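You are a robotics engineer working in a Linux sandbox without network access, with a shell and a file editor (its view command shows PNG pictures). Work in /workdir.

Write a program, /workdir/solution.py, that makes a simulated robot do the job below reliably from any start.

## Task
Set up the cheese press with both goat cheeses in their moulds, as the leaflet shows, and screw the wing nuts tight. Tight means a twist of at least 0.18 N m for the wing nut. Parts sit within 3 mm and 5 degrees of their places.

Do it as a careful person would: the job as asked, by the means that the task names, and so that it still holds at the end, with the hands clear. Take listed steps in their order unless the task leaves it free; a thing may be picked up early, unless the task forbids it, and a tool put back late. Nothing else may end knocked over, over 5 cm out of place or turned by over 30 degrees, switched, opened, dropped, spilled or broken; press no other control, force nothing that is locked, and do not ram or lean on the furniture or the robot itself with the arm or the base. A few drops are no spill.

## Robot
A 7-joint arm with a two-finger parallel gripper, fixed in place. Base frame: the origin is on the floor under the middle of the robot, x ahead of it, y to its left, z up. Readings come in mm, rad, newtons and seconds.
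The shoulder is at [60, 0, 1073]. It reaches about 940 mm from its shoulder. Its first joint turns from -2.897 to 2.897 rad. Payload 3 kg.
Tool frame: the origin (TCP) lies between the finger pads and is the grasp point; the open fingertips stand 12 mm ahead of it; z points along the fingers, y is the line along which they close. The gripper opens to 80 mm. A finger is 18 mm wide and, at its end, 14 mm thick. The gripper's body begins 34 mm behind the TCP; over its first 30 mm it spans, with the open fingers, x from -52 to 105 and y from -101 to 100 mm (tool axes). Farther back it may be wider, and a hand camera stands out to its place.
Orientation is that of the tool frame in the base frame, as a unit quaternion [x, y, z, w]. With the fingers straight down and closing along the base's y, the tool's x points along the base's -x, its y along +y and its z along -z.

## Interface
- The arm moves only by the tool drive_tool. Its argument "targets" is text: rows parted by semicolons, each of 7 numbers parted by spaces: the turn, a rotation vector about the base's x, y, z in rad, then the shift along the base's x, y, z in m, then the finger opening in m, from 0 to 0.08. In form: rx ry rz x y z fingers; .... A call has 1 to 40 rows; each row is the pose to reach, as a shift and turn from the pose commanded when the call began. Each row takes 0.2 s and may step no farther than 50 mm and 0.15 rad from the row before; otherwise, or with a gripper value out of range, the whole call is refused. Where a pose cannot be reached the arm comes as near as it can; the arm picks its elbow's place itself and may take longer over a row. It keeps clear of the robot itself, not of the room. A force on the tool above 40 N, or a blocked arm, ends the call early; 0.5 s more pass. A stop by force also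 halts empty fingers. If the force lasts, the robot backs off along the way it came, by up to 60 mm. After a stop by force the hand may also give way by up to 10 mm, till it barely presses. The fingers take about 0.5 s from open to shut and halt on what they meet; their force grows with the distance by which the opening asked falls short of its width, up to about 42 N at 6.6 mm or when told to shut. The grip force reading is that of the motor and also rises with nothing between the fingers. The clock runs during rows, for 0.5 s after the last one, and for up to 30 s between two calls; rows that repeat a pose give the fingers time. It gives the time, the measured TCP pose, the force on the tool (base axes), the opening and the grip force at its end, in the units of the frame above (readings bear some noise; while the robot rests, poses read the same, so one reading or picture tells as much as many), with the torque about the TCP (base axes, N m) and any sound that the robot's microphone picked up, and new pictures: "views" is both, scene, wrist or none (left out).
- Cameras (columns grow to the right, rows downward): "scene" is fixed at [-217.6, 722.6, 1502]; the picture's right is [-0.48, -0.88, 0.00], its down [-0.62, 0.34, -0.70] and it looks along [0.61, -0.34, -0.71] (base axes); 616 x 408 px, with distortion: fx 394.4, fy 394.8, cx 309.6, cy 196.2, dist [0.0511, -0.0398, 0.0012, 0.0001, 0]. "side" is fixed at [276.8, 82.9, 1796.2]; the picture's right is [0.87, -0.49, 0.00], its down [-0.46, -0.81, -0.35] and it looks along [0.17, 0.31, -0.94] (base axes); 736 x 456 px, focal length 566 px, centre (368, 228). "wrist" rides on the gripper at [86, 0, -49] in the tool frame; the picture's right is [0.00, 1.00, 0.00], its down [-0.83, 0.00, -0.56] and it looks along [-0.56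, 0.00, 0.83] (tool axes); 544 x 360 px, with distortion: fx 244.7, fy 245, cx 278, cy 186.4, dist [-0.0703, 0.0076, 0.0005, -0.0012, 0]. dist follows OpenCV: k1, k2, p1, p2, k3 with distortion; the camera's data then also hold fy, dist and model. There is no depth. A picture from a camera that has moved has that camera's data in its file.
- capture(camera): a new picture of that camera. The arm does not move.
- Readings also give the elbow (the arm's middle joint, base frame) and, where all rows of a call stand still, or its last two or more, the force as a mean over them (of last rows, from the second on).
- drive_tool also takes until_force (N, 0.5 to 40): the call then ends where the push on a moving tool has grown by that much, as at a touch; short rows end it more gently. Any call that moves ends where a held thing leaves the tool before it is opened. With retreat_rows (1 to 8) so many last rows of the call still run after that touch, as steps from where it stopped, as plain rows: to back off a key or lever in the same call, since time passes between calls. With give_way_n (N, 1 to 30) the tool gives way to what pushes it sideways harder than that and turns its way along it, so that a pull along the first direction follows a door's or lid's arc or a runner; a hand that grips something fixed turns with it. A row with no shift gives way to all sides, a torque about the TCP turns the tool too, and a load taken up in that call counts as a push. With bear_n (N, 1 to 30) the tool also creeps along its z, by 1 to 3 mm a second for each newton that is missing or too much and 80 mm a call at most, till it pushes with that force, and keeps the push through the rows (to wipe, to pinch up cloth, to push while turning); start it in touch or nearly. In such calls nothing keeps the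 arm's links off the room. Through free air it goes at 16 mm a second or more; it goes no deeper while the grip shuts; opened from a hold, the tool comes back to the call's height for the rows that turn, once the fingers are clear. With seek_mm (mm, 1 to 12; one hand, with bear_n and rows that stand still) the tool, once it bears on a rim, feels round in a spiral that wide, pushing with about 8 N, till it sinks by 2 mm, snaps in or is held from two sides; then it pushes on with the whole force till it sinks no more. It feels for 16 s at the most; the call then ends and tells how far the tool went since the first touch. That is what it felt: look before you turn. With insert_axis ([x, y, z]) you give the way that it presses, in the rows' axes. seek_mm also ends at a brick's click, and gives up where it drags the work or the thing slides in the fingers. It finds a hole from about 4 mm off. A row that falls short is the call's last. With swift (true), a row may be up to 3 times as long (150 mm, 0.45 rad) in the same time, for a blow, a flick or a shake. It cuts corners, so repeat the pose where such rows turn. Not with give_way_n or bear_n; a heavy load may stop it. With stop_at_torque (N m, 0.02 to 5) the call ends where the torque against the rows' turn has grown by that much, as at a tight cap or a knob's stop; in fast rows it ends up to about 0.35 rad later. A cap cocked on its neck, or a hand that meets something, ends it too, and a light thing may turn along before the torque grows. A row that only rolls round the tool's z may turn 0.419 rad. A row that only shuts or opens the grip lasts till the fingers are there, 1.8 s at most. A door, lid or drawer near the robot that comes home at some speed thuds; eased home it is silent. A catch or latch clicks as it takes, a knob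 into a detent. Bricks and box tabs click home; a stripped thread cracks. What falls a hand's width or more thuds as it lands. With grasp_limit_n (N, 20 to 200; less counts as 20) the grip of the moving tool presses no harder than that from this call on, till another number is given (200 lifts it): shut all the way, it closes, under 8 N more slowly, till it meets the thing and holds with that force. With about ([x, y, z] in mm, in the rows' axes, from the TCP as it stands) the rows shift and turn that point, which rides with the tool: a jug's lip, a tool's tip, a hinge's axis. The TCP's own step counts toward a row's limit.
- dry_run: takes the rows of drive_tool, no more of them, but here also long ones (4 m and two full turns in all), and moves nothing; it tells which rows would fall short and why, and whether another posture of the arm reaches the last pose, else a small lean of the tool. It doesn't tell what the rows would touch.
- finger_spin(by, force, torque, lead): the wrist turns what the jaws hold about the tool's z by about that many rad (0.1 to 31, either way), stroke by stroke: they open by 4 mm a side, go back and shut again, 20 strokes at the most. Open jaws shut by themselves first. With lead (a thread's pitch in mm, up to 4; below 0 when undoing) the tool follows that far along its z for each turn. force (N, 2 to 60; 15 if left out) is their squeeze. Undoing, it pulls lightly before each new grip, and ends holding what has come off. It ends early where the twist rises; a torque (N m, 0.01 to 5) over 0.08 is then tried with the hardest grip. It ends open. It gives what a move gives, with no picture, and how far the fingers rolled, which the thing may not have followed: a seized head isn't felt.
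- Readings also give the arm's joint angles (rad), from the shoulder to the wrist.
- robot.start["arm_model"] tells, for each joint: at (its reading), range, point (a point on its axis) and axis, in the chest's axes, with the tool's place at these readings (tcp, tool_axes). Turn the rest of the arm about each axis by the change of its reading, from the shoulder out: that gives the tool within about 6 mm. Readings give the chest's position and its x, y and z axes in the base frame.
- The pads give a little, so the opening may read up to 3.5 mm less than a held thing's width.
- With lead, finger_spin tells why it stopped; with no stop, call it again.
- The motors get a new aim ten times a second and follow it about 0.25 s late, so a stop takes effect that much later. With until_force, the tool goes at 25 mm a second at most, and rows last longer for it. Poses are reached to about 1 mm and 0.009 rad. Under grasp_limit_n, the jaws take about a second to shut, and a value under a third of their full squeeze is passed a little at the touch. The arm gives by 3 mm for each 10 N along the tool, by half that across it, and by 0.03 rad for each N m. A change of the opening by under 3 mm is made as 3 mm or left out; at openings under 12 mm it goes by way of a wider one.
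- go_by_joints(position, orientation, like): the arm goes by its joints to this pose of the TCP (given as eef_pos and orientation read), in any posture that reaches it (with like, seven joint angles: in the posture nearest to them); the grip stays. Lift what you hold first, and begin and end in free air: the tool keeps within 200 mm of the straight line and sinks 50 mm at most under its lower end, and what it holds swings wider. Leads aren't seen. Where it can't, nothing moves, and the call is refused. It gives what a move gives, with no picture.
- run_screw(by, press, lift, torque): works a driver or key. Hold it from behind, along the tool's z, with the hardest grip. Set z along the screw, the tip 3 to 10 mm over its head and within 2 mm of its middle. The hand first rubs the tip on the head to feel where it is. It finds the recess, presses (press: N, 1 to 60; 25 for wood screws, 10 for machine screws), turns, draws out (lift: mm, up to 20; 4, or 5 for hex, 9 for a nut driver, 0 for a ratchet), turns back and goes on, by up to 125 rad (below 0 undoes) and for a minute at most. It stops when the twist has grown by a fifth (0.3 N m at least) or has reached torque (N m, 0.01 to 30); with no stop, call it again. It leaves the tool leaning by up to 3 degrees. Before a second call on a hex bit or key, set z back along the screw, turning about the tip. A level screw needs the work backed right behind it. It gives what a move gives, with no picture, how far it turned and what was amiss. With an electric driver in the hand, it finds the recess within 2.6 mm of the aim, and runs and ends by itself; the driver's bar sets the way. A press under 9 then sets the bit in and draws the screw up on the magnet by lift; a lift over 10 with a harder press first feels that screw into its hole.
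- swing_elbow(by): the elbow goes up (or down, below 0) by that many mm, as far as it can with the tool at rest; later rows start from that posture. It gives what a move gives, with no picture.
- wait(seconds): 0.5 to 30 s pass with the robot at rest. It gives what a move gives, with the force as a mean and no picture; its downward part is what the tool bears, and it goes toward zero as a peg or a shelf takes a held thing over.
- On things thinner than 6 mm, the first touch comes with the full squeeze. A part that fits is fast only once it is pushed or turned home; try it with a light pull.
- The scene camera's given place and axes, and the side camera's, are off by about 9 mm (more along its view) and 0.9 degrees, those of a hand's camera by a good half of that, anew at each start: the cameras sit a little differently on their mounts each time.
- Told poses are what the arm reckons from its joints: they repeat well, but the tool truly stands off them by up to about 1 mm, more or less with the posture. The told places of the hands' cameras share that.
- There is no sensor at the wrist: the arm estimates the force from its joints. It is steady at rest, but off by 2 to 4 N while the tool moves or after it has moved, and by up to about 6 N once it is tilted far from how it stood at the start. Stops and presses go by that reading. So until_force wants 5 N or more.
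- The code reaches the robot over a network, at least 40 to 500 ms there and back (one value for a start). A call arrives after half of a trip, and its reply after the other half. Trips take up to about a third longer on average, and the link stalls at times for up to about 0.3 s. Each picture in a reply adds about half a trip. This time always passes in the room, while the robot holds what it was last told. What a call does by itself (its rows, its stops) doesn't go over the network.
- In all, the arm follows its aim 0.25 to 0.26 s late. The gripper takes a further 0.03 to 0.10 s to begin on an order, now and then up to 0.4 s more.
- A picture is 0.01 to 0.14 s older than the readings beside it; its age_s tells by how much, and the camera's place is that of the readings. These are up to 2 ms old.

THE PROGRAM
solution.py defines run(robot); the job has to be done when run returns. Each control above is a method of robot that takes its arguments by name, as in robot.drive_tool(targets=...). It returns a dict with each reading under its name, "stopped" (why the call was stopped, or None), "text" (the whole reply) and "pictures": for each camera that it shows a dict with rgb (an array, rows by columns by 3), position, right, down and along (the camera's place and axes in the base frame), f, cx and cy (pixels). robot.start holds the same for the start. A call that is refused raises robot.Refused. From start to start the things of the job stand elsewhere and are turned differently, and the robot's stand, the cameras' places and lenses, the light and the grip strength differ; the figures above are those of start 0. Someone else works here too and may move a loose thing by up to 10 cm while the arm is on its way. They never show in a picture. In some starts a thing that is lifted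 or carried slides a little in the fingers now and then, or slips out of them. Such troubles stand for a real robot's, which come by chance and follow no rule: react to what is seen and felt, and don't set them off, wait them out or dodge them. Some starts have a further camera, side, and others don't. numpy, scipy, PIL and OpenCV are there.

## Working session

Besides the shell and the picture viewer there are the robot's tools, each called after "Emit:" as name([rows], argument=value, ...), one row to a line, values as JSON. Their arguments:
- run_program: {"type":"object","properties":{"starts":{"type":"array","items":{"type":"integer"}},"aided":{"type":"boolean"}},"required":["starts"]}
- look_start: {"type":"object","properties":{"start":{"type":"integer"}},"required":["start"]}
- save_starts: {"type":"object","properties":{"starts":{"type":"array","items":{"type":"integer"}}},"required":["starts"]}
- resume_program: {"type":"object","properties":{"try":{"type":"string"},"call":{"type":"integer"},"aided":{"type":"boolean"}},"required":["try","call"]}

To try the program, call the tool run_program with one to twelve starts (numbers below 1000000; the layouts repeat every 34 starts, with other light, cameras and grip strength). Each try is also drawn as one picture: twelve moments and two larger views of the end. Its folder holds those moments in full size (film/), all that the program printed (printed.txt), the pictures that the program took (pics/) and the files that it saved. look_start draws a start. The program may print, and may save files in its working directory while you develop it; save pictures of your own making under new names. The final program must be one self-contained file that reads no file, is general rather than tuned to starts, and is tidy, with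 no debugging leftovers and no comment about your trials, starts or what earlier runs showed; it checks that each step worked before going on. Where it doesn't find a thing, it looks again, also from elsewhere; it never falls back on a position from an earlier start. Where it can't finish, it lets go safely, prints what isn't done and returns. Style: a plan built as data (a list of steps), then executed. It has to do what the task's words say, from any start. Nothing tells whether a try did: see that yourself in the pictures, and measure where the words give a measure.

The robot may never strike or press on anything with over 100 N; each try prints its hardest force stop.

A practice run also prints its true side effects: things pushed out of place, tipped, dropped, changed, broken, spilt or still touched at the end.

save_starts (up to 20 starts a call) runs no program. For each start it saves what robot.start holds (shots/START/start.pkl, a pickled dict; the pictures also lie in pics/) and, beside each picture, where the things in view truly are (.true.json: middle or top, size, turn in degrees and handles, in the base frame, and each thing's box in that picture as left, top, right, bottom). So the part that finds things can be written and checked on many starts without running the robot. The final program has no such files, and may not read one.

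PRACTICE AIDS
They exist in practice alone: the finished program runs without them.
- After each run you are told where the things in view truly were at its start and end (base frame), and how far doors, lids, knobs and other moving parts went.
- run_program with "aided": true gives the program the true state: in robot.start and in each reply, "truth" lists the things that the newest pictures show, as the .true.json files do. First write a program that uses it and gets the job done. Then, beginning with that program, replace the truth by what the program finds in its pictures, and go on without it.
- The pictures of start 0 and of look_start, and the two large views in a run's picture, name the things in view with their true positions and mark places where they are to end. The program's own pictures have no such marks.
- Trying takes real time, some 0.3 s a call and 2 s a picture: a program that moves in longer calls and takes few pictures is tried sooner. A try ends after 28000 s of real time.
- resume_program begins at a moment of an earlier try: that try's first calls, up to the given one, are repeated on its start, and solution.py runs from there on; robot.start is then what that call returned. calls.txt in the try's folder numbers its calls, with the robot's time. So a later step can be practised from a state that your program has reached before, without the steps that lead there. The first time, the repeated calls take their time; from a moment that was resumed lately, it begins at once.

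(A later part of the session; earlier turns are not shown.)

```bash
cd /workdir && cat src/a_geom.py src/c_shapes.py src/d_find.py
```

```text
"""Sets up the cheese press: pan, two moulds, two cheeses, two followers and the bar, then two wing nuts, screwed tight.

Things are found by fitting their shapes to the edges in the hand camera's pictures. Lengths are in mm, angles in
degrees unless they are the arm's joints. The steps of the job are listed in PLAN, at the end.
"""
from collections import Counter
from itertools import chain, product

import cv2
import numpy as np
from scipy import ndimage
from scipy.spatial import ConvexHull
from scipy.spatial.transform import Rotation

X, Y, Z = np.eye(3)


# ---------------------------------------------------------------- poses

def unit(v):
    return v / np.maximum(np.linalg.norm(v, axis=-1, keepdims=True), 1e-9)


def turn(axis, degrees):
    return cv2.Rodrigues(unit(np.asarray(axis, float)) * np.radians(degrees))[0]


def angle(a, b):
    return np.degrees(np.arccos(np.clip(unit(a) @ unit(b), -1, 1)))


def heading(v):
    return np.degrees(np.arctan2(v[1], v[0]))


def shortest_turn(a, b):
    return turn(np.cross(a, b), angle(a, b))


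class Pose:
    """A rigid placement: axes R (as columns) and origin p in mm."""

    def __init__(self, R=np.eye(3), p=(0, 0, 0)):
        self.R, self.p = np.array(R, float), np.array(p, float)

    def __matmul__(self, other):
        return Pose(self.R @ other.R, self(other.p))

    def __call__(self, points):
        return np.asarray(points, float) @ self.R.T + self.p

    def inv(self):
        return Pose(self.R.T, -self.R.T @ self.p)

    def shifted(self, by):
        return Pose(self.R, self.p + by)

    def nudged(self, step):
        """Turned about its origin by step[:3] and shifted by step[3:], in the outer axes."""
        return Pose(Rotation.from_rotvec(step[:3]).as_matrix() @ self.R, self.p + step[3:])

    def step_to(self, other):
        return np.r_[Rotation.from_matrix(other.R @ self.R.T).as_rotvec(), other.p - self.p]

    def tilt(self):
        return angle(self.R[:, 2], Z)


# ---------------------------------------------------------------- solids

class Convex:
    """The convex hull of some points, as face planes and edges."""

    def __init__(self, points):
        self.corners = np.asarray(points, float)
        hull = ConvexHull(self.corners)
        self.planes = np.unique(hull.equations.round(5), axis=0)
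        normals = hull.equations[:, :3]
        self.edges = [(*self.corners[np.delete(hull.simplices[i], k)], normals[i], normals[j])
                      for i, near in enumerate(hull.neighbors) for k, j in enumerate(near)
                      if i < j and normals[i] @ normals[j] < 0.9999]

    def span(self, points, eye, grow):
        """Where the rays from the points (0) to the eye (1) enter and leave the hull."""
        start = points @ self.planes[:, :3].T + (self.planes[:, 3] - grow)
        rate = self.planes[:, :3] @ eye + (self.planes[:, 3] - grow) - start
        at = -start / np.where(np.abs(rate) < 1e-9, 1e-9, rate)
        return np.where(rate < 0, at, 0).max(1).clip(0), np.where(rate >= 0, at, 1).min(1).clip(None, 1)

    def distance(self, points):
        return (points @ self.planes[:, :3].T + self.planes[:, 3]).max(-1)


def lathe(profile, at=(0, 0), sides=36):
    a = np.arange(sides) * 2 * np.pi / sides
    even = 2 / (1 + np.cos(np.pi / sides))
    return Convex([(at[0] + r * even * c, at[1] + r * even * s, z)
                   for r, z in profile for c, s in zip(np.cos(a), np.sin(a))])


def cylinder(radius, z0, z1, at=(0, 0), sides=36):
    return lathe([(radius, z0), (radius, z1)], at, sides)


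def box(xs, ys, zs):
    return Convex([(x, y, z) for x in xs for y in ys for z in zs])


def slab(length, width, z0, z1, corner=0.0):
    arc = np.radians([0, 30, 60, 90])
    return Convex([(sx * (length / 2 - corner + corner * np.cos(a)), sy * (width / 2 - corner + corner * np.sin(a)), z)
                   for sx in (-1, 1) for sy in (-1, 1) for a in arc for z in (z0, z1)])


class Shape:
    """A union of solids, each a convex body followed by the hollows cut from it."""

    def __init__(self, solids, spacing):
        self.solids = solids
        rows = []
        for owner, solid in enumerate(solids):
            for piece in solid:
                for a, b, n1, n2 in piece.edges:
                    count = max(1, round(np.linalg.norm(b - a) / spacing))
                    step, inner = (b - a) / count, piece is not solid[0]
                    rows += [np.r_[a + step * (i + 0.5), step, n1, n2, inner, owner] for i in range(count)]
        rows = np.array(rows)
        self.points, self.tangents, self.n1, self.n2 = np.split(rows[:, :12], 4, axis=1)
        self.inner, self.owner = rows[:, 12] > 0, rows[:, 13]
        self.sharp = (self.n1 * self.n2).sum(1) < 0.5
        self.corners = np.vstack([solid[0].corners for solid in solids])
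        self.centre = (self.corners.min(0) + self.corners.max(0)) / 2
        self.radius = np.linalg.norm(self.corners - self.centre, axis=1).max()
        cloud = np.random.default_rng(0).uniform(self.corners.min(0), self.corners.max(0), (3000, 3))
        self.core = cloud[self.distance(cloud) < -1][:80]
        self.skin = self.points[~self.inner]

    def distance(self, points, hollow=False):
        """About how far the points lie outside the shape, taken as solid or with its hollows."""
        return np.min([np.max([body.distance(points)] + [-h.distance(points) for h in hollows if hollow], axis=0)
                       for body, *hollows in self.solids], axis=0)

    def hides(self, points, eye, slack=0.25):
        hidden = np.zeros(len(points), bool)
        for body, *hollows in self.solids:
            enter, leave = body.span(points, eye, -slack)
            hit = leave > enter
            for hollow in hollows:
                h_enter, h_leave = hollow.span(points, eye, slack)
                hit &= (h_enter > enter) | (h_leave < leave)
            hidden |= hit
        return hidden

    def contour(self, eye):
        """The indices of the edge points that show from the eye, and which of them lie on an outline."""
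        sight = eye - self.points
        front1, front2 = (sight * self.n1).sum(1) > 0, (sight * self.n2).sum(1) > 0
        outline = (front1 != front2) & ~self.inner
        index = np.flatnonzero(outline | (self.sharp & (front1 | self.inner)))
        index = index[~self.hides(self.points[index], eye)]
        return index, outline[index]


# ---------------------------------------------------------------- the kit, in mm

TABLE_Z, LOOSE_HEIGHT, LEAFLET_H = 740.0, 70.0, 266.0
BOARD_H, BASE_H, ROD_X, ROD_TOP = 8.0, 14.5, 102.0, 124.0
FLOOR_H, SEAT_X = 2.7, 42.0
THREAD_PITCH, NUT_ROLL = 1.25, 17.8
MOULD_H, CHEESE_H, FOLLOWER_H, BAR_H = 55.0, 34.0, 40.0, 14.0
SIDES = (-1, 1)
REVERSIBLE = ("cheese", "bar")
WING = [(9, 2.5), (17.2, 5.3), (23, 15), (22, 23.2), (15.2, 24), (9, 14.5)]


def base_solids():
    plate = Convex(np.vstack([box((-120, 120), (-55, 55), (2.5, BASE_H - 2)).corners,
                              box((-118, 118), (-53, 53), (0.5, BASE_H)).corners]))
    rods = [lathe([(3.9, BASE_H), (3.9, ROD_TOP - 2), (2.6, ROD_TOP - 0.5)], (s * ROD_X, 0), 12) for s in SIDES]
    pegs = [lathe([(4, BASE_H), (4, BASE_H + 3.5), (1, BASE_H + 7.5)], (a * x, b * y), 8)
            for a in SIDES for b in SIDES for x, y in ((88, 22), (55, 44))]
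    return [[piece] for piece in [plate] + rods + pegs]


class Kind:
    """A kind of thing: its shape and how to look for it.

    levels: heights over the table at which it stands; sections: heights of its telling cross-sections;
    yaws: its headings; tumbles: the tilts at which it may lie when it is not upright;
    hollows: how much the edges of its hollows count, where its outline counts 1."""

    def __init__(self, solids, spacing, levels=(0, BOARD_H), sections=(), yaws=(0,), tumbles=(), hollows=0.5):
        self.shape, self.hollows = Shape(solids, spacing), hollows
        self.levels, self.sections, self.yaws, self.tumbles = levels, sections, yaws, tumbles
        self.flat = len(levels) == 1


KINDS = {
    "finger": Kind([[box((-9, 9), (0, 14), (-8, 12))],
                    [Convex([(x, y, z) for x in (-10.5, 10.5)
                             for y, z in ((4, -8), (16, -8), (26, -30), (26, -42), (0, -42), (0, -30))])]], 5),
    "base": Kind(base_solids(), 4, (0,), (11,), range(0, 180, 5)),
    "leaflet": Kind([[Convex([(x, y, z) for x in (-210, 210)
                              for y, z in ((0, 1.5), (3, 0), (146, LEAFLET_H), (149, LEAFLET_H - 1.5))])]],
                    12, (0,), (3, 25, 60), range(-45, 46, 3)),
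    "mould board": Kind([[box((-130, 130), (-125, 125), (0, BOARD_H))]]
                        + [[box((s * 70 - 5, s * 70 + 5), (75, 115), (BOARD_H, 16))] for s in SIDES],
                        6, (0,), (7,), range(-44, 45, 4)),
    "curd board": Kind([[box((-95, 95), (-115, 115), (0, BOARD_H))]], 6, (0,), (7,), range(-44, 45, 4)),
    "pan": Kind([[slab(166, 78, 0, 18, 4), slab(162, 74, FLOOR_H, 18, 2)]]
                + [[cylinder(31.2, FLOOR_H, 10, (s * SEAT_X, 0)), lathe([(30.2, FLOOR_H), (30.9, 10)], (s * SEAT_X, 0))]
                   for s in SIDES], 4, sections=(17,), yaws=range(0, 180, 6)),
    "mould": Kind([[lathe([(26.5, 0), (28.1, 2), (28.1, MOULD_H)]), cylinder(25, 4.5, MOULD_H)]],
                  4, sections=(54,), tumbles=(90,)),
    "cheese": Kind([[lathe([(radius, z) for radius, inset in ((20, 0), (22.1, 0.9), (23, 3))
                            for z in (inset, CHEESE_H - inset)])]], 4, sections=(31,), tumbles=(90,)),
    "bar": Kind([[box((-118, 118), (-15, 15), (0, BAR_H))]
                 + [cylinder(4.75, 0, BAR_H, (s * ROD_X, 0), 16) for s in SIDES]],
                4, (0, BOARD_H, 16), (13,), range(0, 180, 4), hollows=4.0),
    "follower": Kind([[lathe([(22.8, 0), (24.1, 1.8), (24.1, 9.3)])],
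                      [lathe([(11, 9.3), (11, FOLLOWER_H - 1.5), (9.5, FOLLOWER_H)], sides=24)]],
                     3, sections=(8, 38), tumbles=(112,)),
    "nut": Kind([[cylinder(9.4, 0, 13.2, sides=20), cylinder(4.4, 0, 13.2, sides=12)]]
                + [[Convex([(s * x, y, z) for x, z in WING for y in (-1.9, 1.9)])] for s in SIDES],
                2, tumbles=(0, 90, 125, 165)),
}


# ---------------------------------------------------------------- finding things

class Palette:
    """The colours of the materials, as mean and spread of the tint, taken relative to the green of the base."""
    TINTS = {
        "table": ((0.71, 0.213, 0.22), (0.07, 0.02, 0.2)),
        "base": ((0.02, 0.0, 0.0), (0.16, 0.07, 0.4)),
        "board": ((0.03, 0.223, 0.0), (0.06, 0.02, 0.25)),
        "leaflet": ((0.29, 0.227, 0.6), (0.06, 0.025, 0.22)),
        "pan": ((0.235, 0.243, 0.2), (0.055, 0.02, 0.35)),
        "mould": ((0.165, 0.235, 0.4), (0.055, 0.02, 0.4)),
        "cheese": ((0.39, 0.206, 0.68), (0.085, 0.022, 0.27)),
        "follower": ((0.78, 0.221, 0.4), (0.1, 0.02, 0.24)),
        "bar": ((0.87, 0.246, 0.05), (0.09, 0.022, 0.24)),
        "nut": ((1.25, 0.04, 0.0), (0.3, 0.09, 0.5)),
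    }

    def __init__(self):
        self.green, self.tints = np.array([-0.28, -0.245, 4.67]), dict(self.TINTS)

    def adapt(self, base, views):
        """Take the light's colour from the base, and the table's colour from the strip before it."""
        def tint(xs, ys, z):
            points = base.pose([(x, y, z) for x in np.linspace(*xs, 15) for y in np.linspace(*ys, 6)])
            return np.median(np.vstack([sample(v.tint, v.project(points[v.unobstructed(points)])) for v in views]), 0)
        self.green = tint((-80, 80), (-40, 40), BASE_H)
        self.tints["table"] = (tint((-250, 250), (-170, -100), 0) - self.green, self.TINTS["table"][1])

    def share(self, kind, tint):
        """How likely the tints are those of that kind of thing rather than of what it lies on."""
        def closeness(name):
            mean, spread = self.tints[name]
            return np.exp(-0.5 * np.square((tint - np.float32(self.green + mean)) / np.float32(spread)).sum(-1))
        material = kind.split()[-1]
        return closeness(material) / (sum(closeness(name) for name in {material, "table", "board"}) + 0.04)

    def match(self, thing, views, others):
        """The mean share of the thing's own colour over what the views show of it."""
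        points = thing.pose(thing.shape.core)
        others = [o for o in others if o is not thing]
        tints = [sample(v.tint, v.project(points[v.unobstructed(points, others)])) for v in views]
        shares = self.share(thing.kind, np.vstack(tints + [np.zeros((0, 3))]))
        return shares.mean() if len(shares) else 0.0


class Search:
    """Looks for one kind of thing within reach (along x and y) of a pose on the table.

    A wide search also looks on top of and among the other things, and for any attitude."""
    CELL = 3.0

    def __init__(self, kind, views, others, palette, middle, reach, wide=False):
        self.kind, self.views, self.others, self.palette, self.middle = kind, views, list(others), palette, middle
        cells = np.mgrid[-reach[0]:reach[0]:self.CELL, -reach[1]:reach[1]:self.CELL, :1]
        self.grid = np.moveaxis(cells, 0, -1)[:, :, 0]
        hiding = [other for other in others
                  if (other.kind in (kind, "leaflet") if wide else "board" not in other.kind or "board" in kind)]
        frees = [1.0 - view.cover(hiding) for view in views]
        self.votes = [np.float32(np.dstack([palette.share(kind, view.tint) * free, free]))
                      for view, free in zip(views, frees)]
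        self.guesses = [self.anywhere] if wide else ([self.upright] * bool(KINDS[kind].sections)
                                                     + [self.tumbled] * bool(KINDS[kind].tumbles))

    def overhead(self, z):
        """What the views agree on at that height: the share of the colour, and the edges' doubled direction."""
        total = np.zeros(self.grid.shape[:2] + (4,), np.float32)
        points = self.middle(self.grid + Z * z)
        for view, vote in zip(self.views, self.votes):
            uv = view.project(points)
            seen, shades = sample(vote, uv) * view.inside(uv)[..., None], sample(view.shades, uv)
            gx, gy = (cv2.Scharr(shades, cv2.CV_32F, *d, scale=1 / 32) for d in ((0, 1), (1, 0)))
            xx, yy, xy = (cv2.transform(a * b, np.ones((1, 3))) for a, b in ((gx, gx), (gy, gy), (gx, gy)))
            gain = seen[..., 1] / (xx + yy + 0.05 ** 2)
            total += np.dstack([seen, (xx - yy) * gain, 2 * xy * gain])
        return [total[..., i] / (total[..., 1] + 0.5) for i in (0, 2, 3)]

    def peaks(self, score, least):
        found = np.argwhere((score == cv2.dilate(score, np.ones((9, 9)))) & (score > max(least, 0.12 * score.max())))
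        return sorted(map(tuple, found), key=lambda peak: -score[peak])[:6]

    def upright(self):
        """Groups of poses to start from, around the places where the shape's cross-sections match."""
        kind = KINDS[self.kind]
        half = int(min(kind.shape.radius * 1.2 + 15, 230) / self.CELL)
        patch = np.moveaxis(np.mgrid[-half:half + 1, -half:half + 1, :1], 0, -1).reshape(-1, 3) * self.CELL
        scores = np.zeros((len(kind.levels), len(kind.yaws)) + self.grid.shape[:2], np.float32)
        for z in kind.sections:
            layers = [self.overhead(level + z) for level in kind.levels]
            section = np.float32(kind.shape.distance(patch + Z * z)).reshape(2 * half + 1, -1)
            for i, yaw in enumerate(kind.yaws):
                distance = cv2.warpAffine(section, cv2.getRotationMatrix2D((half, half), yaw, 1), section.shape,
                                          borderValue=99)
                nx, ny = np.gradient(distance.clip(None, 20), self.CELL)
                inside, ring = distance < self.CELL / 2, (distance > 4) & (distance < 14)
                band = np.exp(-0.5 * (distance / 2.5) ** 2)
                band /= (band * (nx * nx + ny * ny)).sum()
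                filling = inside / inside.sum() - 0.5 * ring / ring.sum()
                kernels = filling, band * (nx * nx - ny * ny), band * 2 * nx * ny
                for j, layer in enumerate(layers):
                    colour, a, b = (cv2.filter2D(image, -1, kernel, borderType=cv2.BORDER_CONSTANT)
                                    for image, kernel in zip(layer, kernels))
                    scores[j, i] += colour.clip(0) * (a + b + 0.03).clip(0)
        for x, y in self.peaks(scores.max((0, 1)), 0.01):
            j, i = np.unravel_index(scores[..., x, y].argmax(), scores.shape[:2])
            poses = [self.middle @ Pose(turn(Z, kind.yaws[i]), self.grid[x, y] + Z * level) for level in kind.levels]
            yield leanings(self.kind, poses.pop(j)) + poses, max(5, kind.shape.radius / 22)

    def tumbled(self):
        """Groups of poses to start from, as the thing may lie on level ground, around the patches of its colour."""
        shape = KINDS[self.kind].shape
        height = BOARD_H / 2 + 0.4 * shape.radius
        patches = cv2.GaussianBlur(self.overhead(height)[0], (0, 0), 0.45 * shape.radius / self.CELL)
        for peak in self.peaks(patches, 0.12):
            yield attitudes(self.kind, self.middle(self.grid[peak] + Z * height), KINDS[self.kind].tumbles), 9

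    def anywhere(self):
        """Groups of poses to start from, in all attitudes, around the clouds of the thing's colour in space."""
        shape, heights = KINDS[self.kind].shape, np.arange(6.0, 140, 6)
        shares = ndimage.gaussian_filter(np.stack([self.overhead(z)[0] for z in heights], -1), (1, 1, 0.5))
        points = self.middle(self.grid[:, :, None] + Z * heights[:, None])
        lit = shares > max(0.2, 0.55 * shares.max())
        for other in self.others:
            lit[lit] = other.shape.distance(other.pose.inv()(points[lit]), True) > 2
        clouds = ndimage.label(lit)[0]
        for label, _ in Counter(clouds[lit]).most_common(4):
            cloud = points[clouds == label]
            centre = np.average(cloud, 0, shares[clouds == label] ** 3)
            if KINDS[self.kind].tumbles:
                yield all_attitudes(self.kind, centre), 9
            else:
                along = np.linalg.svd(cloud - centre, full_matrices=False)[2][0]
                R = turn(Z, heading(along)) @ turn(Y, angle(along, Z) - 90)
                yield leanings(self.kind, Pose(R, centre - R @ shape.centre)), 12

    def find(self, count):
        """Up to so many things that the views bear out."""
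        shape, found = KINDS[self.kind].shape, []
        for poses, reach in chain(*(guess() for guess in self.guesses)):
            if all(np.linalg.norm(t.centre() - poses[0](shape.centre)) > 0.7 * shape.radius for t in found if t.sure()):
                thing = best_fit(self.kind, poses, self.views, self.others, self.palette, reach)
                if thing.quality > 0.3 and not thing.clashes(self.others):
                    found = likeliest(found + [thing], {self.kind: count})
            if len(found) == count and found[-1].sure():
                break
        return found


def likeliest(things, counts):
    """The best borne out of the things: none in another's room, and no more of a kind than counts allows."""
    kept = []
    for thing in sorted(things, key=lambda t: -t.quality):
        if sum(t.kind == thing.kind for t in kept) < counts[thing.kind] and not thing.clashes(kept):
            kept.append(thing)
    return kept


def leanings(kind, pose):
    """The pose, and others near it: slid along its length, leaning as on a board's edge, or rolled over."""
    length, width, height = KINDS[kind].shape.corners.max(0)
    top, middle = Pose(p=Z * height), Pose(p=Z * height / 2)
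    slides = [Pose(p=X * k * length / 14) for k in (-3, -2, -1, 1, 2, 3) if length > 90]
    leans = [top @ Pose(turn(X, 220 * i / width) @ turn(Y, 260 * j / length)) @ top.inv()
             for i in range(-2, 3) for j in range(-2, 3) if 0 < i * i + j * j < 8 and not KINDS[kind].flat]
    rolled = [pose.shifted(Z * rise) @ middle @ Pose(turn(X, roll)) @ middle.inv()
              for roll in range(45, 136, 15) for rise in (-8, 4, 12) if kind == "bar"]
    return [pose] + [pose @ change for change in slides + leans] + rolled


def attitudes(kind, centre, tilts, rolls=(0,)):
    """Poses of a thing with its middle there, at these tilts and rolls and all headings."""
    turns = [turn(Z, yaw) @ turn(X, tilt) @ turn(Z, roll) for tilt in tilts
             for yaw, roll in (product(range(0, 360, 30), rolls) if tilt % 180 else product(range(0, 180, 30), [0]))]
    return [Pose(R, centre - R @ KINDS[kind].shape.centre) for R in turns]


def all_attitudes(kind, centre):
    return attitudes(kind, centre, range(0, 181, 30), range(0, 180, 45 if kind == "nut" else 180))


def best_views(thing, views, count=5):
    """The views that show most of the thing, from nearest."""
    points = thing.pose(thing.shape.core)
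    worth = [v.unobstructed(points).mean() / np.linalg.norm(v.pose().p - thing.centre()) for v in views]
    return [views[i] for i in np.argsort(worth)[::-1][:count] if worth[i] > 0.25 * max(worth)]


def best_fit(kind, poses, views, others, palette, reach=5):
    """The thing, fitted from each of the poses, at the one whose edges and colour the views bear out best."""
    trials = [Thing(kind, pose) for pose in poses]
    views = best_views(trials[0], views)
    for reaches, keep in (((reach, 0.75 * reach, 3.5), 6), ((3.5, 3, 2, 1.4, 1, 1), 1)):
        for thing in trials:
            fit([thing], views, others, reaches)
            thing.quality = support(thing, views, others)[0] * min(1, palette.match(thing, views, others) / 0.5) ** 0.5
        trials = sorted(trials, key=lambda thing: -thing.quality)[:keep]
    best = trials[0]
    if kind in REVERSIBLE and best.pose.tilt() > 90:
        best.pose = best.pose @ Pose(turn(X, 180), 2 * best.shape.centre)
    return best
```

```bash
cd /workdir && cat src/e_arm.py src/f_room.py
```

```text
# ---------------------------------------------------------------- the arm

DOWN = np.diag([-1.0, 1.0, -1.0])
OPEN, RELEASE = 80.0, 9.0


class Setback(Exception):
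    """A step did not go as it should; the text says what was seen or felt."""


class Kinematics:
    """Works out joint angles for many tool poses at once."""

    def __init__(self, start):
        model = start["arm_model"]
        chest = Pose(np.transpose(start["chest axes"]), start["chest position"])
        self.at, (self.low, self.high) = np.array(model["at"]), np.transpose(model["range"]).astype(float)
        self.low[3] = 0.5   # short of a stretched elbow
        self.points, self.axes = chest(model["point"]), unit(np.array(model["axis"])) @ chest.R.T
        self.tool = Pose(Rotation.from_quat(start["orientation"]).as_matrix(), start["eef_pos"])
        self.shoulder = self.points[0]

    def chain(self, q):
        R, p = np.tile(np.eye(3), (len(q), 1, 1)), np.zeros((len(q), 3))
        axes, points = [], []
        for axis, point, change in zip(self.axes, self.points, (q - self.at).T):
            axes.append(R @ axis)
            points.append(R @ point + p)
            R = R @ Rotation.from_rotvec(change[:, None] * axis).as_matrix()
            p = points[-1] - R @ point
        return R @ self.tool.R, R @ self.tool.p + p, np.stack(axes, 1), np.stack(points, 1)

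    def azimuth(self, p):
        return heading((p - self.shoulder).T)

    def upright_at(self, p, yaw=0.0):
        """Fingers straight down at p, with the camera toward the robot when yaw is 0."""
        return Pose(turn(Z, self.azimuth(np.asarray(p)) + yaw) @ DOWN, p)

    def toward(self, q, goal_R, goal_p, free, damping):
        """How far the tool is off the goals, and the least change of the free joints that brings it nearer."""
        R, p, axes, points = self.chain(q)
        miss = np.c_[(goal_p - p) / 400, Rotation.from_matrix(goal_R @ R.transpose(0, 2, 1)).as_rotvec()]
        rates = np.concatenate([np.cross(axes, p[:, None] - points) / 400, axes], 2) * np.reshape(free, (-1, 1))
        step = rates @ np.linalg.solve(rates.transpose(0, 2, 1) @ rates + damping * np.eye(6), miss[..., None])
        return np.linalg.norm(miss, axis=1), step[..., 0]

    def slack(self, q):
        return np.minimum(q - self.low, self.high - q).min(-1)

    def solve(self, poses):
        """Joint angles with the elbow up, and how far they stay from their stops (below 0: out of reach)."""
        goal_R, goal_p = np.array([pose.R for pose in poses]), np.array([pose.p for pose in poses])
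        q = np.tile([0.0, 0.5, 0.0, 1.8, 0.0, 0.85, 0.0], (len(poses), 1))
        q[:, 0] = np.radians(self.azimuth(goal_p))
        spin, middle = goal_R.transpose(0, 2, 1) @ self.chain(q)[0], (self.low[6] + self.high[6]) / 2
        q[:, 6] -= np.arctan2(spin[:, 1, 0] - spin[:, 0, 1], spin[:, 0, 0] + spin[:, 1, 1])
        for i in range(1, 24):
            error, step = self.toward(q, goal_R, goal_p, np.arange(7) != 2, 0.05 * 0.7 ** i)
            q[:, :6] = (q + step.clip(-0.4, 0.4)).clip(self.low, self.high)[:, :6]
            q[:, 6] = (q[:, 6] + step[:, 6] - middle + np.pi) % (2 * np.pi) + middle - np.pi
        return q, np.where(error < 0.002, self.slack(q), -error - 0.1)

    def follow(self, joints, poses):
        """The joint angles that the arm goes through along the poses, or None if it meets a stop or has to jump."""
        track, least = [joints[None]], min(self.slack(joints) - 0.01, 0.02)
        for pose in poses:
            q = track[-1]
            for _ in range(2):
                error, step = self.toward(q, pose.R, pose.p, 1, 1e-4)
                q = q + step
            if error[0] > 0.02 or self.slack(q[0]) < least or np.abs(q - track[-1]).max() > 0.6:
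                return None
            track.append(q)
        return np.vstack(track[1:])


class Hand:
    """Drives the tool and keeps its latest readings."""

    def __init__(self, robot):
        self.robot, self.arm, self.mount = robot, Kinematics(robot.start), Mount()
        self.opening, self.bias = OPEN, Pose()
        self.read(robot.start)

    def read(self, reply):
        self.reply, self.view = reply, None
        told = Pose(Rotation.from_quat(reply["orientation"]).as_matrix(), reply["eef_pos"])
        self.pose = Pose(self.bias.R @ told.R, told.p + self.bias.p)
        self.width, self.twist = reply["grip_width"], -float(self.pose.R[:, 2] @ reply["moment"])
        self.joints = np.array(reply["joint angles"])
        if "wrist" in (reply.get("pictures") or {}):
            self.see(reply["pictures"]["wrist"])

    def see(self, picture):
        """The camera's told place is finer than the tool's, so it also corrects the latter."""
        self.view = View(picture, self.mount, self.width)
        seen = self.view.tool()
        self.bias = self.bias.nudged(0.5 * self.pose.step_to(seen))
        self.pose = seen
        return self.view

    def look(self):
        return self.view or self.see(self.robot.capture(camera="wrist")["pictures"]["wrist"])

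    def drive(self, poses, openings=None, origin=None, **options):
        """Run through the poses, one a row, and tell why the robot stopped early, if it did.

        origin is the pose last asked for, where a load keeps the tool off it."""
        openings = [self.opening] * len(poses) if openings is None else openings
        for first in range(0, len(poses), 40):
            start = origin if origin and not first else self.pose
            rows = [np.r_[start.step_to(pose) * (1, 1, 1, 1e-3, 1e-3, 1e-3), opening / 1000]
                    for pose, opening in zip(poses[first:first + 40], openings[first:])]
            targets = ";".join(" ".join(f"{value:.6f}" for value in row) for row in rows)
            extra = {name: value for name, value in options.items() if name != "views" or first + 40 >= len(poses)}
            self.read(self.robot.drive_tool(targets=targets, **extra))
            self.opening = openings[first + len(rows) - 1]
            if self.reply["stopped"]:
                return self.reply["stopped"]
            if np.linalg.norm(self.pose.step_to(poses[first + len(rows) - 1]) * (80, 80, 80, 1, 1, 1)) > 9:
                return "it fell short"
        return None

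    def line(self, goal, pace=30.0, settle=1, **options):
        return self.drive(between(self.pose, goal, pace) + [goal] * settle, **options)

    def raise_elbow(self):
        """The elbow wanders sideways as the tool moves about, while all poses are planned with it up."""
        for _ in range(3):
            if min(abs(self.joints[1:3])) > 0.33:
                self.read(self.robot.swing_elbow(by=200))

    def grip(self, opening, rows=2, **options):
        return self.drive([self.pose] * rows, [float(np.clip(opening, 0, OPEN))] * rows, **options)


def between(a, b, pace=30.0, twist=None, ease=False):
    """Poses along the straight way from a to b; twist is the roll about the tool's z, in degrees."""
    swing = shortest_turn(a.R[:, 2], b.R[:, 2])
    rest = (swing @ a.R).T @ b.R
    roll = heading(rest[:, 0])
    if twist is not None:
        roll += 360 * round((twist - roll) / 360)
    swing = Rotation.from_matrix(swing).as_rotvec()
    count = max(np.linalg.norm(b.p - a.p) / pace, np.hypot(np.linalg.norm(swing), np.radians(roll)) / 0.13, 1)
    speeds = np.ones(int(np.ceil(count)))
    if ease and count > 2:
        speeds = np.r_[0.4, speeds, 0.4]
    return [Pose(Rotation.from_rotvec(swing * t).as_matrix() @ a.R @ turn(Z, roll * t), a.p + (b.p - a.p) * t)
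            for t in np.cumsum(speeds) / speeds.sum()]


def divided(poses, pace):
    """The way from the first of the poses through the others, in steps no longer than pace."""
    return [step for a, b in zip(poses, poses[1:]) for step in between(a, b, pace)]


# ---------------------------------------------------------------- keeping clear

def shell(front, back, spacing):
    """Points on the skin of a block between two rectangles, each given as (x0, x1, y0, y1, z)."""
    front, back = np.array(front, float), np.array(back, float)
    depths = np.linspace(0, 1, int(abs(back[4] - front[4]) / spacing) + 2)
    points = []
    for t in depths:
        x0, x1, y0, y1, z = front + (back - front) * t
        points += [(x, y, z) for x in np.linspace(x0, x1, int((x1 - x0) / spacing) + 2)
                   for y in np.linspace(y0, y1, int((y1 - y0) / spacing) + 2)
                   if t in (0, 1) or x in (x0, x1) or y in (y0, y1)]
    return np.array(points)


FINGER_SKIN = np.vstack([shell((-9, 9, 0, 14, 12), (-9, 9, 0, 15, -6), 5),
                         shell((-10, 10, 4, 16, -8), (-10.5, 10.5, 2, 26, -34), 8)])
BODY_SKIN = np.vstack([shell((-20, 20, -101, 101, -34), (-31, 31, -102, 102, -100), 11),
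                       shell((-52, -20, -17, 17, -40), (-52, -20, -17, 17, -85), 11),
                       shell((-34, 34, -102, 102, -105), (-45, 45, -95, 95, -150), 25),
                       shell((-45, 45, -45, 45, -105), (-55, 55, -55, 55, -260), 30),
                       NOMINAL_MOUNT(shell((-14, 14, -14, 14, 1), (-14, 14, -14, 14, -27), 10)),
                       np.linspace((86, 0, -58), (30, 0, -88), 8)])
BALL = unit(np.array([(x, y, z) for x in (-1, 0, 1) for y in (-1, 0, 1) for z in (-1, 0) if x or y or z], float))


def placed(points, poses):
    return points @ np.array([pose.R.T for pose in poses]) + np.array([pose.p for pose in poses])[:, None]


def column(body, pose, xy, grow):
    """The heights at which upright lines through xy enter and leave a convex body."""
    normals = body.planes[:, :3] @ pose.R.T
    rest = xy @ normals[:, :2].T + (body.planes[:, 3] - normals @ pose.p - grow)
    level = -rest / np.where(np.abs(normals[:, 2]) < 1e-6, 1e-6, normals[:, 2])
    roof = normals[:, 2] > -1e-6
    return level[..., ~roof].max(-1), level[..., roof].min(-1)


def finger_points(poses, opening):
    """Points on both fingers at each pose, for one opening or one for each."""
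    skin = FINGER_SKIN + Y * np.reshape(opening, (-1, 1, 1)) / 2
    return placed(np.concatenate([skin, skin * (1, -1, 1)], 1), poses)


class Relief:
    """The height of everything on the table. What is clear of it may also rise or sink there straight.

    unknown is how high things may stand that are not among those given."""
    CELL = 1.5
    MARGINS = np.array([0, 1.5, 3, 4.5, 6, 9, 12, 18])

    def __init__(self, things, table_z, unknown=0.0):
        self.table_z = table_z
        corners = np.vstack([[(600, 0, 0)]] + [t.pose(t.shape.corners) for t in things])[:, :2]
        self.origin = corners.min(0) - 30
        top = np.full(((corners.max(0) + 30 - self.origin) / self.CELL).astype(int), table_z + unknown, np.float32)
        for thing in things:
            for body, *hollows in thing.shape.solids:
                cells = ((thing.pose(body.corners)[:, :2] - self.origin) / self.CELL).astype(int)
                window = tuple(slice(a, b + 2) for a, b in zip(cells.min(0), cells.max(0)))
                xy = np.moveaxis(np.mgrid[window], 0, -1) * self.CELL + self.origin
                low, high = column(body, thing.pose, xy, 0.3)
                for hollow in hollows:
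                    floor, roof = column(hollow, thing.pose, xy, 0.3)
                    high = np.where((roof >= high - 0.01) & (hollow.distance(
                        thing.pose.inv()(np.dstack([xy, high - 3]))) < -0.5), floor, high)
                top[window] = np.maximum(top[window], np.where(high > low, high - 0.3, 0))
        discs = [cv2.getStructuringElement(cv2.MORPH_ELLIPSE, (2 * round(margin / self.CELL) + 1,) * 2)
                 for margin in self.MARGINS]
        self.tops = np.stack([cv2.dilate(top, disc) for disc in discs], -1)

    def heights(self, points):
        cells = np.rint((points[..., :2] - self.origin) / self.CELL).astype(int)
        cells = cells.clip(0, np.array(self.tops.shape[:2]) - 1)
        return self.tops[cells[..., 0], cells[..., 1]]

    def room(self, points, above=np.inf):
        """For each set of points, the widest margin that it keeps (-1 if none); upward, no more than above."""
        gaps = (points[..., 2:] - self.heights(points)).min(-2)
        return np.r_[-1, self.MARGINS][(gaps >= np.minimum(self.MARGINS, above).clip(0.7)).sum(-1)]

    def finger_room(self, poses, opening, above=1.0):
        return self.room(finger_points(poses, opening), above)

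    def shortfall(self, points, margin=1):
        """For each set of points, how far it must rise to just touch the heights widened by MARGINS[margin]."""
        return (self.heights(points)[..., margin] - points[..., 2]).max(-1)

    def arm_room(self, arm, poses, joints):
        """The margin that the hand's body and the forearm keep at each pose."""
        points = arm.chain(joints)[3]
        links = [points[:, 4:5] + (points[:, 3:4] - points[:, 4:5]) * t + BALL * 85 for t in (0, 0.3, 0.6)]
        return self.room(np.concatenate([placed(BODY_SKIN, poses)] + links, 1))

    def postures(self, arm, poses):
        """Joint angles for the poses, their distance from the stops, and the margin that the arm keeps."""
        joints, slack = arm.solve(poses)
        return joints, slack, self.arm_room(arm, poses, joints)


def route(hand, goal, relief, load=None, pace=38.0):
    """Poses that take the tool up, across and down to the goal, clear of everything; load: points it carries.

    Where it has to, the way across bows sideways, or the tool banks to keep the wrist from going straight."""
    here, arm = hand.pose, hand.arm
    change = np.degrees(arm.solve([goal])[0][0] - hand.joints)
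    twist = change[6] - change[0] - change[2]
    inward = unit((arm.shoulder - (here.p + goal.p) / 2) * (1, 1, 0))
    lowest = max(here.p[2], goal.p[2])
    far = np.linalg.norm((goal.p - here.p)[:2]) > 100
    detours = [(0, 0, 0), (80, 0, 0), (160, 0, 0), (-100, 0, 0), (0, 0.6, 0), (0, -0.6, 0), (0, 0, 170), (0, 0, -170)]
    ways = product((0, 15, 30, 50, 75, 100, 130, 170, 230, 300), detours)
    for rise, (bow, bank, roll) in sorted(ways, key=lambda way: way[0] + np.abs(way[1]) @ (0.5, 80, 0.2)):
        top, over = (pose.shifted(Z * (lowest + rise - pose.p[2])) for pose in (here, goal))
        across = between(top, over, pace, twist + roll, ease=True)
        swell = np.sin(np.linspace(0, np.pi, len(across) + 1)[1:])
        bowed = [pose.nudged(np.r_[inward * bank, inward * bow] * share) for pose, share in zip(across, swell)]
        across = divided([top] + bowed, 48)
        fine = divided([top] + across, 13)
        points = finger_points(fine, hand.opening)
        if load is not None:
            points = np.concatenate([points, placed(load, fine)], 1)
        if relief.room(points).min() < 12 or (far and points[..., 2].min() < relief.table_z + LOOSE_HEIGHT):
            continue
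        up, down = (between(a, b, pace, ease=True) if abs(a.p[2] - b.p[2]) > 1 else []
                    for a, b in ((here, top), (over, goal)))
        joints = arm.follow(hand.joints, up + fine + down)
        if joints is not None and relief.arm_room(arm, fine, joints[len(up):][:len(fine)]).min() >= 12:
            return up + across + down
    return None


def leaning(arm, target, yaw, lean):
    """The tool's axes over the target, with the fingers tipped away from the robot by lean."""
    return turn(Z, arm.azimuth(target)) @ turn(Y, -lean) @ turn(Z, yaw) @ DOWN


def viewpoint(arm, target, distance, yaw, lean):
    """The tool pose that aims the camera at the target."""
    R = leaning(arm, target, yaw, lean)
    return Pose(R, target - R @ NOMINAL_MOUNT(Z * distance))
```

```bash
cd /workdir && cat src/g_bench.py src/h_grips.py
```

```text
# ---------------------------------------------------------------- what stands where

INVENTORY = {"base": 1, "leaflet": 1, "mould": 2, "cheese": 2, "pan": 1, "follower": 2, "bar": 1, "nut": 2,
             "mould board": 1, "curd board": 1}


class Bench:
    """The things on the table, kept up to date from the hand camera's pictures."""
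    SWEEPS = [([], 0, 0, False), ([(-300, 60), (0, 90), (290, 70)], 70, 10, False),
              ([(-380, 150), (-330, -120), (0, -140), (330, -120), (380, 150)], -30, 10, False), ([], 0, 0, True)]

    def __init__(self, hand):
        self.hand, self.arm, self.palette = hand, hand.arm, Palette()
        self.things, self.views, self.table_z = [], [], TABLE_Z
        self.base = None

    def of_kind(self, kind):
        return [t for t in self.things if t.kind == kind]

    def others(self, thing):
        return [t for t in self.things if t is not thing]

    def relief(self, without=None):
        return Relief(self.others(without), self.table_z)

    def ground(self, p):
        """A level pose on the table under p, turned as the press is."""
        return Pose(turn(Z, heading(self.base.pose.R[:, 0])), (p[0], p[1], self.table_z))

    def go(self, goal, relief=None, load=None, opening=None):
        """Move to the goal and take a picture there."""
        self.hand.opening = self.hand.opening if opening is None else opening
        way = route(self.hand, goal, relief or self.relief(), load)
        if way is None:
            raise Setback("there is no clear way for the hand")
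        stopped = self.hand.drive(way + [goal], views="wrist")
        if stopped:
            raise Setback(f"the hand was stopped on its way ({stopped})")
        self.hand.raise_elbow()
        self.views.append(self.hand.look())
        return self.views[-1]

    def look_at(self, target, distance, relief=None, unlike=(), subject=None):
        """Take a picture of the target, from about that far and from another side than the poses in unlike."""
        relief = relief or self.relief()
        poses = [viewpoint(self.arm, target, distance * k, yaw, lean) for k in (1, 1.25, 1.6, 2.1)
                 for yaw in range(-80, 190, 20) for lean in (-20, 0, 20, 40)]
        joints, slack, room = relief.postures(self.arm, poses)
        eyes = np.array([pose(NOMINAL_MOUNT.p) for pose in poses]) - target
        costs = np.linalg.norm(eyes, axis=1) / distance * 2 + 0.25 * np.abs(joints - self.hand.joints).max(1)
        costs += 4 * (0.72 - unit(eyes)[:, 2]).clip(0)
        for pose in unlike:
            costs += 6 * (unit(eyes) @ unit(pose(NOMINAL_MOUNT.p) - target) - 0.7).clip(0)
        clear = (slack > 0.2) & (room >= 18) & (relief.finger_room(poses, OPEN, np.inf) >= 18)
        order = [i for i in np.argsort(costs) if clear[i]]
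        if subject:
            points = subject.pose(subject.shape.core)
            shown = {i: unhidden(points, eyes[i] + target, self.others(subject)).mean() for i in order[:40]}
            order = sorted(shown, key=lambda i: costs[i] - 3 * shown[i])
        for i in order[:6]:
            if route(self.hand, poses[i], relief):
                return self.go(poses[i], relief, opening=OPEN)
        raise Setback("there is no place to look from")

    def overlook(self, zones, yaw, lean):
        """Take a picture of each zone from above everything."""
        ceiling = Relief([], self.table_z, LEAFLET_H)
        for zone in sorted(zones, key=lambda z: np.linalg.norm(z - self.hand.pose.p)):
            poses = [viewpoint(self.arm, zone, distance, yaw, lean) for distance in range(300, 640, 10)]
            slack = self.arm.solve(poses)[1]
            high = [pose for pose, s in zip(poses, slack) if pose.p[2] > self.table_z + LEAFLET_H + 42 and s > 0.05]
            relief = self.relief() if self.of_kind("leaflet") else ceiling
            if high and route(self.hand, high[0], relief):
                self.go(high[0], relief, opening=OPEN)

    def find_base(self):
        ceiling = Relief([], self.table_z, LEAFLET_H)
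        self.hand.line(self.hand.pose.shifted(Z * max(1100 - self.hand.pose.p[2], 1)))
        for azimuth, radius in ((15, 430), (-25, 480), (55, 480), (15, 620), (-70, 430), (100, 430)):
            spot = self.arm.shoulder * (1, 1, 0) + turn(Z, azimuth) @ X * radius
            self.go(self.arm.upright_at(spot + Z * 1130), ceiling)
            middle = Pose(turn(Z, azimuth), spot * 1.1 + Z * TABLE_Z)
            for base in Search("base", self.views[-2:], [], self.palette, middle, (380, 560)).find(1):
                away = base.pose.R[:, 1] @ (base.pose.p - self.arm.shoulder) > 0
                base.pose = Pose(turn(Z, heading(base.pose.R[:, 0]) + 180 * (not away)), (*base.pose.p[:2], TABLE_Z))
                return base
        raise Setback("the press's base is nowhere to be seen")

    def survey(self):
        """Find the base, learn on it how the camera sits, and find everything else."""
        self.base = self.find_base()
        self.things = [self.base]
        zones = self.base.pose([(-290, 40, 0), (0, 40, 0), (270, 50, 0)])
        self.overlook(zones, 0, 0)
        self.overlook(zones, 140, 20)
        fit([self.base], self.views, reaches=(20, 16, 12, 9, 6, 4, 3, 2), mount=self.hand.mount)
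        self.palette.adapt(self.base, self.views)
        self.complete(["leaflet"])
        far_views, close = list(self.views), []
        relief = Relief(self.things, self.table_z, LOOSE_HEIGHT if self.of_kind("leaflet") else LEAFLET_H)
        for _ in range(3):
            close.append(self.look_at(self.base.pose(Z * 45), 210, relief, [view.tool() for view in close]))
        fit([self.base], self.views, reaches=(8, 6, 4, 3, 2, 2, 1.5, 1, 1), mount=self.hand.mount)
        self.base.quality = support(self.base, close)[0]
        if not self.base.sure():
            raise Setback("the pictures of the base do not agree with one another")
        self.views = far_views
        self.complete(INVENTORY)

    def missing(self, kind):
        return INVENTORY[kind] - sum(t.sure() for t in self.of_kind(kind))

    def search(self, kinds, middle, reach, wide=False):
        """Search the latest pictures for what is missing or doubtful of these kinds."""
        for kind in filter(self.missing, kinds):
            sure, doubtful = ([t for t in self.things if t.sure() == state] for state in (True, False))
            search = Search(kind, self.views[-9:], sure, self.palette, self.ground(middle), reach, wide)
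            wanted = {other: self.missing(other) for other in INVENTORY}
            self.things = sure + likeliest(search.find(wanted[kind]) + doubtful, wanted)

    def complete(self, kinds):
        """Search the pictures for what is missing of these kinds, and take more of them while anything is."""
        for zones, yaw, lean, wide in self.SWEEPS:
            if any(map(self.missing, kinds)):
                self.overlook([self.base.pose((u, v, 0)) for u, v in zones], yaw, lean)
                self.search(kinds, self.base.pose(Y * 40), (570, 330), wide)

    def refit(self, thing, hold, held):
        """Fit a thing to the pictures, and tell how well the latest bears it out (None: it does not show there)."""
        others = self.others(thing) + list(held)
        if support(thing, self.views[-1:], others)[1] < 2 * thing.shape.radius:
            return None
        trial, before = Thing(thing.kind, thing.pose), thing.pose
        fit([trial], best_views(thing, self.views), others, (3, 2, 1.4, 1, 1), hold)
        share = support(trial, self.views[-1:], others)[0]
        if share > 0.35:
            for moved in [thing] + [t for t in self.others(thing) if thing is self.base and self.on_base(t)]:
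                moved.pose = trial.pose @ before.inv() @ moved.pose
        return share

    def on_base(self, thing):
        return (np.abs(self.base.pose.inv()(thing.centre())[:2]) < (120, 55)).all()

    def review(self, thing, hold=3.0, held=()):
        """Check in the latest picture that the thing is where it was."""
        share = self.refit(thing, hold, held)
        if share is not None and share < 0.4:
            thing.quality = 0.0
            raise Setback(f"the {thing.kind} is not where it was")

    def inspect(self, thing):
        """Look at a thing closely from two sides, and tell whether it is about where it was."""
        self.views = []
        for _ in range(2):
            self.look_at(thing.centre(), 130 + 0.6 * thing.shape.radius, None, [v.tool() for v in self.views], thing)
        if self.on_base(thing):
            self.refit(self.base, 20, ())
        kind, centre = KINDS[thing.kind], thing.centre()
        if kind.sections and (thing.pose.tilt() < 40 or not kind.tumbles):
            likely = leanings(thing.kind, thing.pose)
        else:
            likely = [thing.pose] + attitudes(thing.kind, centre, kind.tumbles)
        for poses in [likely] + [all_attitudes(thing.kind, centre)] * bool(kind.tumbles):
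            found = best_fit(thing.kind, poses, self.views, self.others(thing), self.palette)
            if found.sure():
                thing.pose, thing.quality = found.pose, found.quality
                return True
        return False

    def refind(self, thing):
        """Look for a thing that is not where it was: nearby first, then everywhere."""
        print(f"Looking for the {thing.kind} again.")
        self.things, self.views = self.others(thing), []
        twins = [t for t in self.of_kind(thing.kind) if t.sure()]
        try:
            relief = Relief(self.things, self.table_z, LOOSE_HEIGHT)
            for _ in range(3):
                self.look_at(thing.centre(), 270, relief, [view.tool() for view in self.views])
            for wide in (False, True):
                self.search([thing.kind], thing.centre(), [150 + thing.shape.radius] * 2, wide)
            self.complete([thing.kind])
        finally:
            found = [t for t in self.of_kind(thing.kind) if t.quality and t not in twins][:1]
            self.things = [t for t in self.things if t not in found] + [thing]
        if not found:
            raise Setback(f"the {thing.kind} is nowhere to be seen")
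        thing.pose = found[0].pose

    def locate(self, thing):
        """Bring a thing's pose up to date, wherever it has got to."""
        if not (thing.quality and self.inspect(thing)):
            thing.quality = 0.0
            self.refind(thing)
            if not self.inspect(thing):
                raise Setback(f"what looked like the {thing.kind} is not it")

    def clearings(self, thing, relief):
        """Level spots beside and before the press, those near the thing and within easy reach first."""
        spots = self.base.pose([(x, y, 0) for x in range(-360, 361, 30) for y in range(-90, 91, 30)])
        disc = [turn(Z, bearing) @ X * radius for radius in range(0, 49, 8) for bearing in range(0, 360, 15)]
        heights = relief.heights(spots[:, None] + disc)
        spots[:, 2] = heights[..., 0].mean(1)
        level = heights[..., 3].max(1) - heights[..., 0].min(1) < 2.5
        spots = spots[level & (spots[:, 2] < self.table_z + BOARD_H + 3)]
        hands = [[self.arm.upright_at(spot + Z * 16, yaw) for spot in spots] for yaw in (0, 90)]
        cramped = sum(relief.postures(self.arm, poses)[2] < 9 for poses in hands if poses)
        reach = np.linalg.norm((spots - self.arm.shoulder)[:, :2], axis=1)
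        way = np.linalg.norm(spots - thing.pose.p, axis=1)
        return spots[np.argsort(way + 3 * (np.abs(reach - 560) - 120).clip(0) + 400 * cramped)]


# ---------------------------------------------------------------- ways to hold the parts

# the width of a round part where it is held, and the height of the fingertips over its foot
ROUND_HOLDS = {"mould": (56, MOULD_H - 18), "cheese": (46, CHEESE_H - 14), "follower": (22, FOLLOWER_H - 15)}


class Grip:
    """The tool's pose in a part's frame, the width that it holds there, and how little it is liked.

    A makeshift grip only serves to bring the part to where it can be taken better."""

    def __init__(self, pose, width, cost=0.0, gap=7.0, makeshift=False):
        self.pose, self.width, self.cost, self.opening, self.makeshift = pose, width, cost, width + 2 * gap, makeshift


def pinch(x, y, tips, yaw, pitch):
    """Fingers from above, leaning by pitch about the line on which they close, with their lowest corner at tips."""
    R, lean = turn(Z, yaw) @ DOWN @ turn(Y, pitch), np.radians(pitch)
    return Pose(R, (x, y, tips + 7 * np.cos(lean) + 9 * abs(np.sin(lean))) - 5 * R[:, 2])


def grips_for(thing, relief):
    if thing.kind == "nut":
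        return [grip for yaw in range(0, 360, 15) for grip in nut_grips(thing, relief, yaw)]
    if thing.kind == "pan":
        return [Grip(pinch(x, side * 38, 6, yaw, pitch), 2, (pitch / 15) ** 2 + abs(x) / 3, gap) for x in (0, -4, 4)
                for side in SIDES for yaw in (0, 180) for pitch in range(-40, 41, 10) for gap in (6, 3.5)]
    if thing.kind == "bar":
        return [] if on_edge(thing) else list(bar_grips())
    width, tips = ROUND_HOLDS[thing.kind]
    if thing.pose.tilt() < 40:
        return [Grip(pinch(0, 0, tips, yaw, pitch), width, (pitch / 18) ** 2 + 7 / gap, gap)
                for yaw in range(0, 360, 15) for pitch in range(-60, 61, 10) for gap in (7, 3.5)]
    level = heading(thing.pose.R[2])
    return [Grip(pinch(0, 0, tips - 3, level + yaw, pitch), width) for yaw in (0, 180) for pitch in range(-180, 180, 5)]


def on_edge(thing):
    return thing.kind == "bar" and thing.pose.tilt() > 60


def bar_grips():
    """Pinches across the bar, also shallow ones, and askew ones that take it by two opposite edges."""
    rolls = [0] + [side * roll for side in SIDES for roll in np.r_[5:30:5, 30:51:2.5]]
    for roll, depth, x, side, pitch in product(rolls, (11, 9, 7, 5.5, 4), range(-105, 106, 15), SIDES,
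                                               (0, -10, 10, -20, 20, -35, 35)):
        cos, sin = np.cos(np.radians(roll)), abs(np.sin(np.radians(roll)))
        bitten = depth - abs(pitch) / 14
        if bitten > 3.9:
            tool = pinch(x * side, 0, BAR_H / 2 * cos - 15 * sin - depth, 90 + 90 * side, pitch)
            tool = Pose(turn(X, roll), Z * BAR_H / 2) @ tool
            cost = (pitch / 15) ** 2 + (roll / 10) ** 2 + abs(x - 15) / 20 + 200 / bitten ** 2
            for gap in (7, 4.5):
                yield Grip(tool, 30 * cos + BAR_H * sin, cost + 7 / gap, gap, abs(roll) > 10 or abs(x) > 70)


def bite(tools, points):
    """How closing jaws meet the points, for each tool pose: the middle and the width of what they hold, how far
    within its pad the weaker contact lies, and a cost for contacts that are askew, pointed or off the pads' middle."""
    x, y, z = np.moveaxis(placed(points, [tool.inv() for tool in tools]), -1, 0)
    depth = np.minimum(9 - np.abs(x), 12 - z)
    fronts = np.array([np.where(depth > -1, side * y, -99) for side in SIDES])
    reach = fronts.max(-1)
    touched = (fronts > reach[..., None] - 0.8) & (depth > 0)
    low, high = (sign * np.where(touched, sign * np.array([x, z])[:, None], 99).min(-1) for sign in (1, -1))
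    width = reach.sum(0)
    askew = np.degrees(np.arctan2(np.linalg.norm((low.max(1) - high.min(1)).clip(0), axis=0), width))
    cost = (askew / 12) ** 2 + 4 / (2 + (high - low)[0].max(0).clip(0)) + np.abs(high + low)[0].max(0) / 16
    return (reach[1] - reach[0]) / 2, width, np.where(touched, depth, 0).max(-1).min(0) * (askew < 24), cost


def nut_grips(nut, relief, yaw):
    """Level pinches of a nut as it lies, at that yaw to its wings and as low as the ground lets the fingers go.

    Only those across both wing tips, or across the boss of an upright nut, can set it on a rod."""
    points, bearing = nut.pose(nut.shape.points), heading(nut.pose.R[:, 0]) + yaw
    ways = list(product(range(-16, 17, 4), (0, 7, 12, 17), (0, -5, 5, -15, 15, -25, 25, -35, 35, -45, 45)))
    tools = [pinch(*(nut.centre() + turn(Z, bearing) @ X * along)[:2], points[:, 2].min() + lift, bearing, pitch)
             for along, lift, pitch in ways]
    middles, widths, holds, _ = bite(tools, points)
    keep = np.flatnonzero(holds > 2)
    tools = [tools[i] @ Pose(p=Y * middles[i]) for i in keep]
    for gap in (10.0, 6.0, 3.0) if tools else ():
        swept = np.concatenate([finger_points(tools, widths[keep] + 2 * g) for g in (0, gap / 2, gap)], 1)
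        raised = [tool.shifted(Z * rise) for tool, rise in zip(tools, (relief.shortfall(swept) + 1.2).clip(0))]
        for i, tool, _, width, hold, cost in zip(keep, raised, *bite(raised, points)):
            pitch = ways[i][2]
            if hold > min(2 + 0.07 * abs(pitch), 3.2) and width > widths[i] - 2:
                proper = width > 40 if yaw % 180 == 90 else yaw % 180 == 0 and width > 17 and nut.pose.tilt() < 25
                yield Grip(nut.pose.inv() @ tool, width, cost + 8 / hold + (pitch / 45) ** 2 + 3 / gap, gap, not proper)
```

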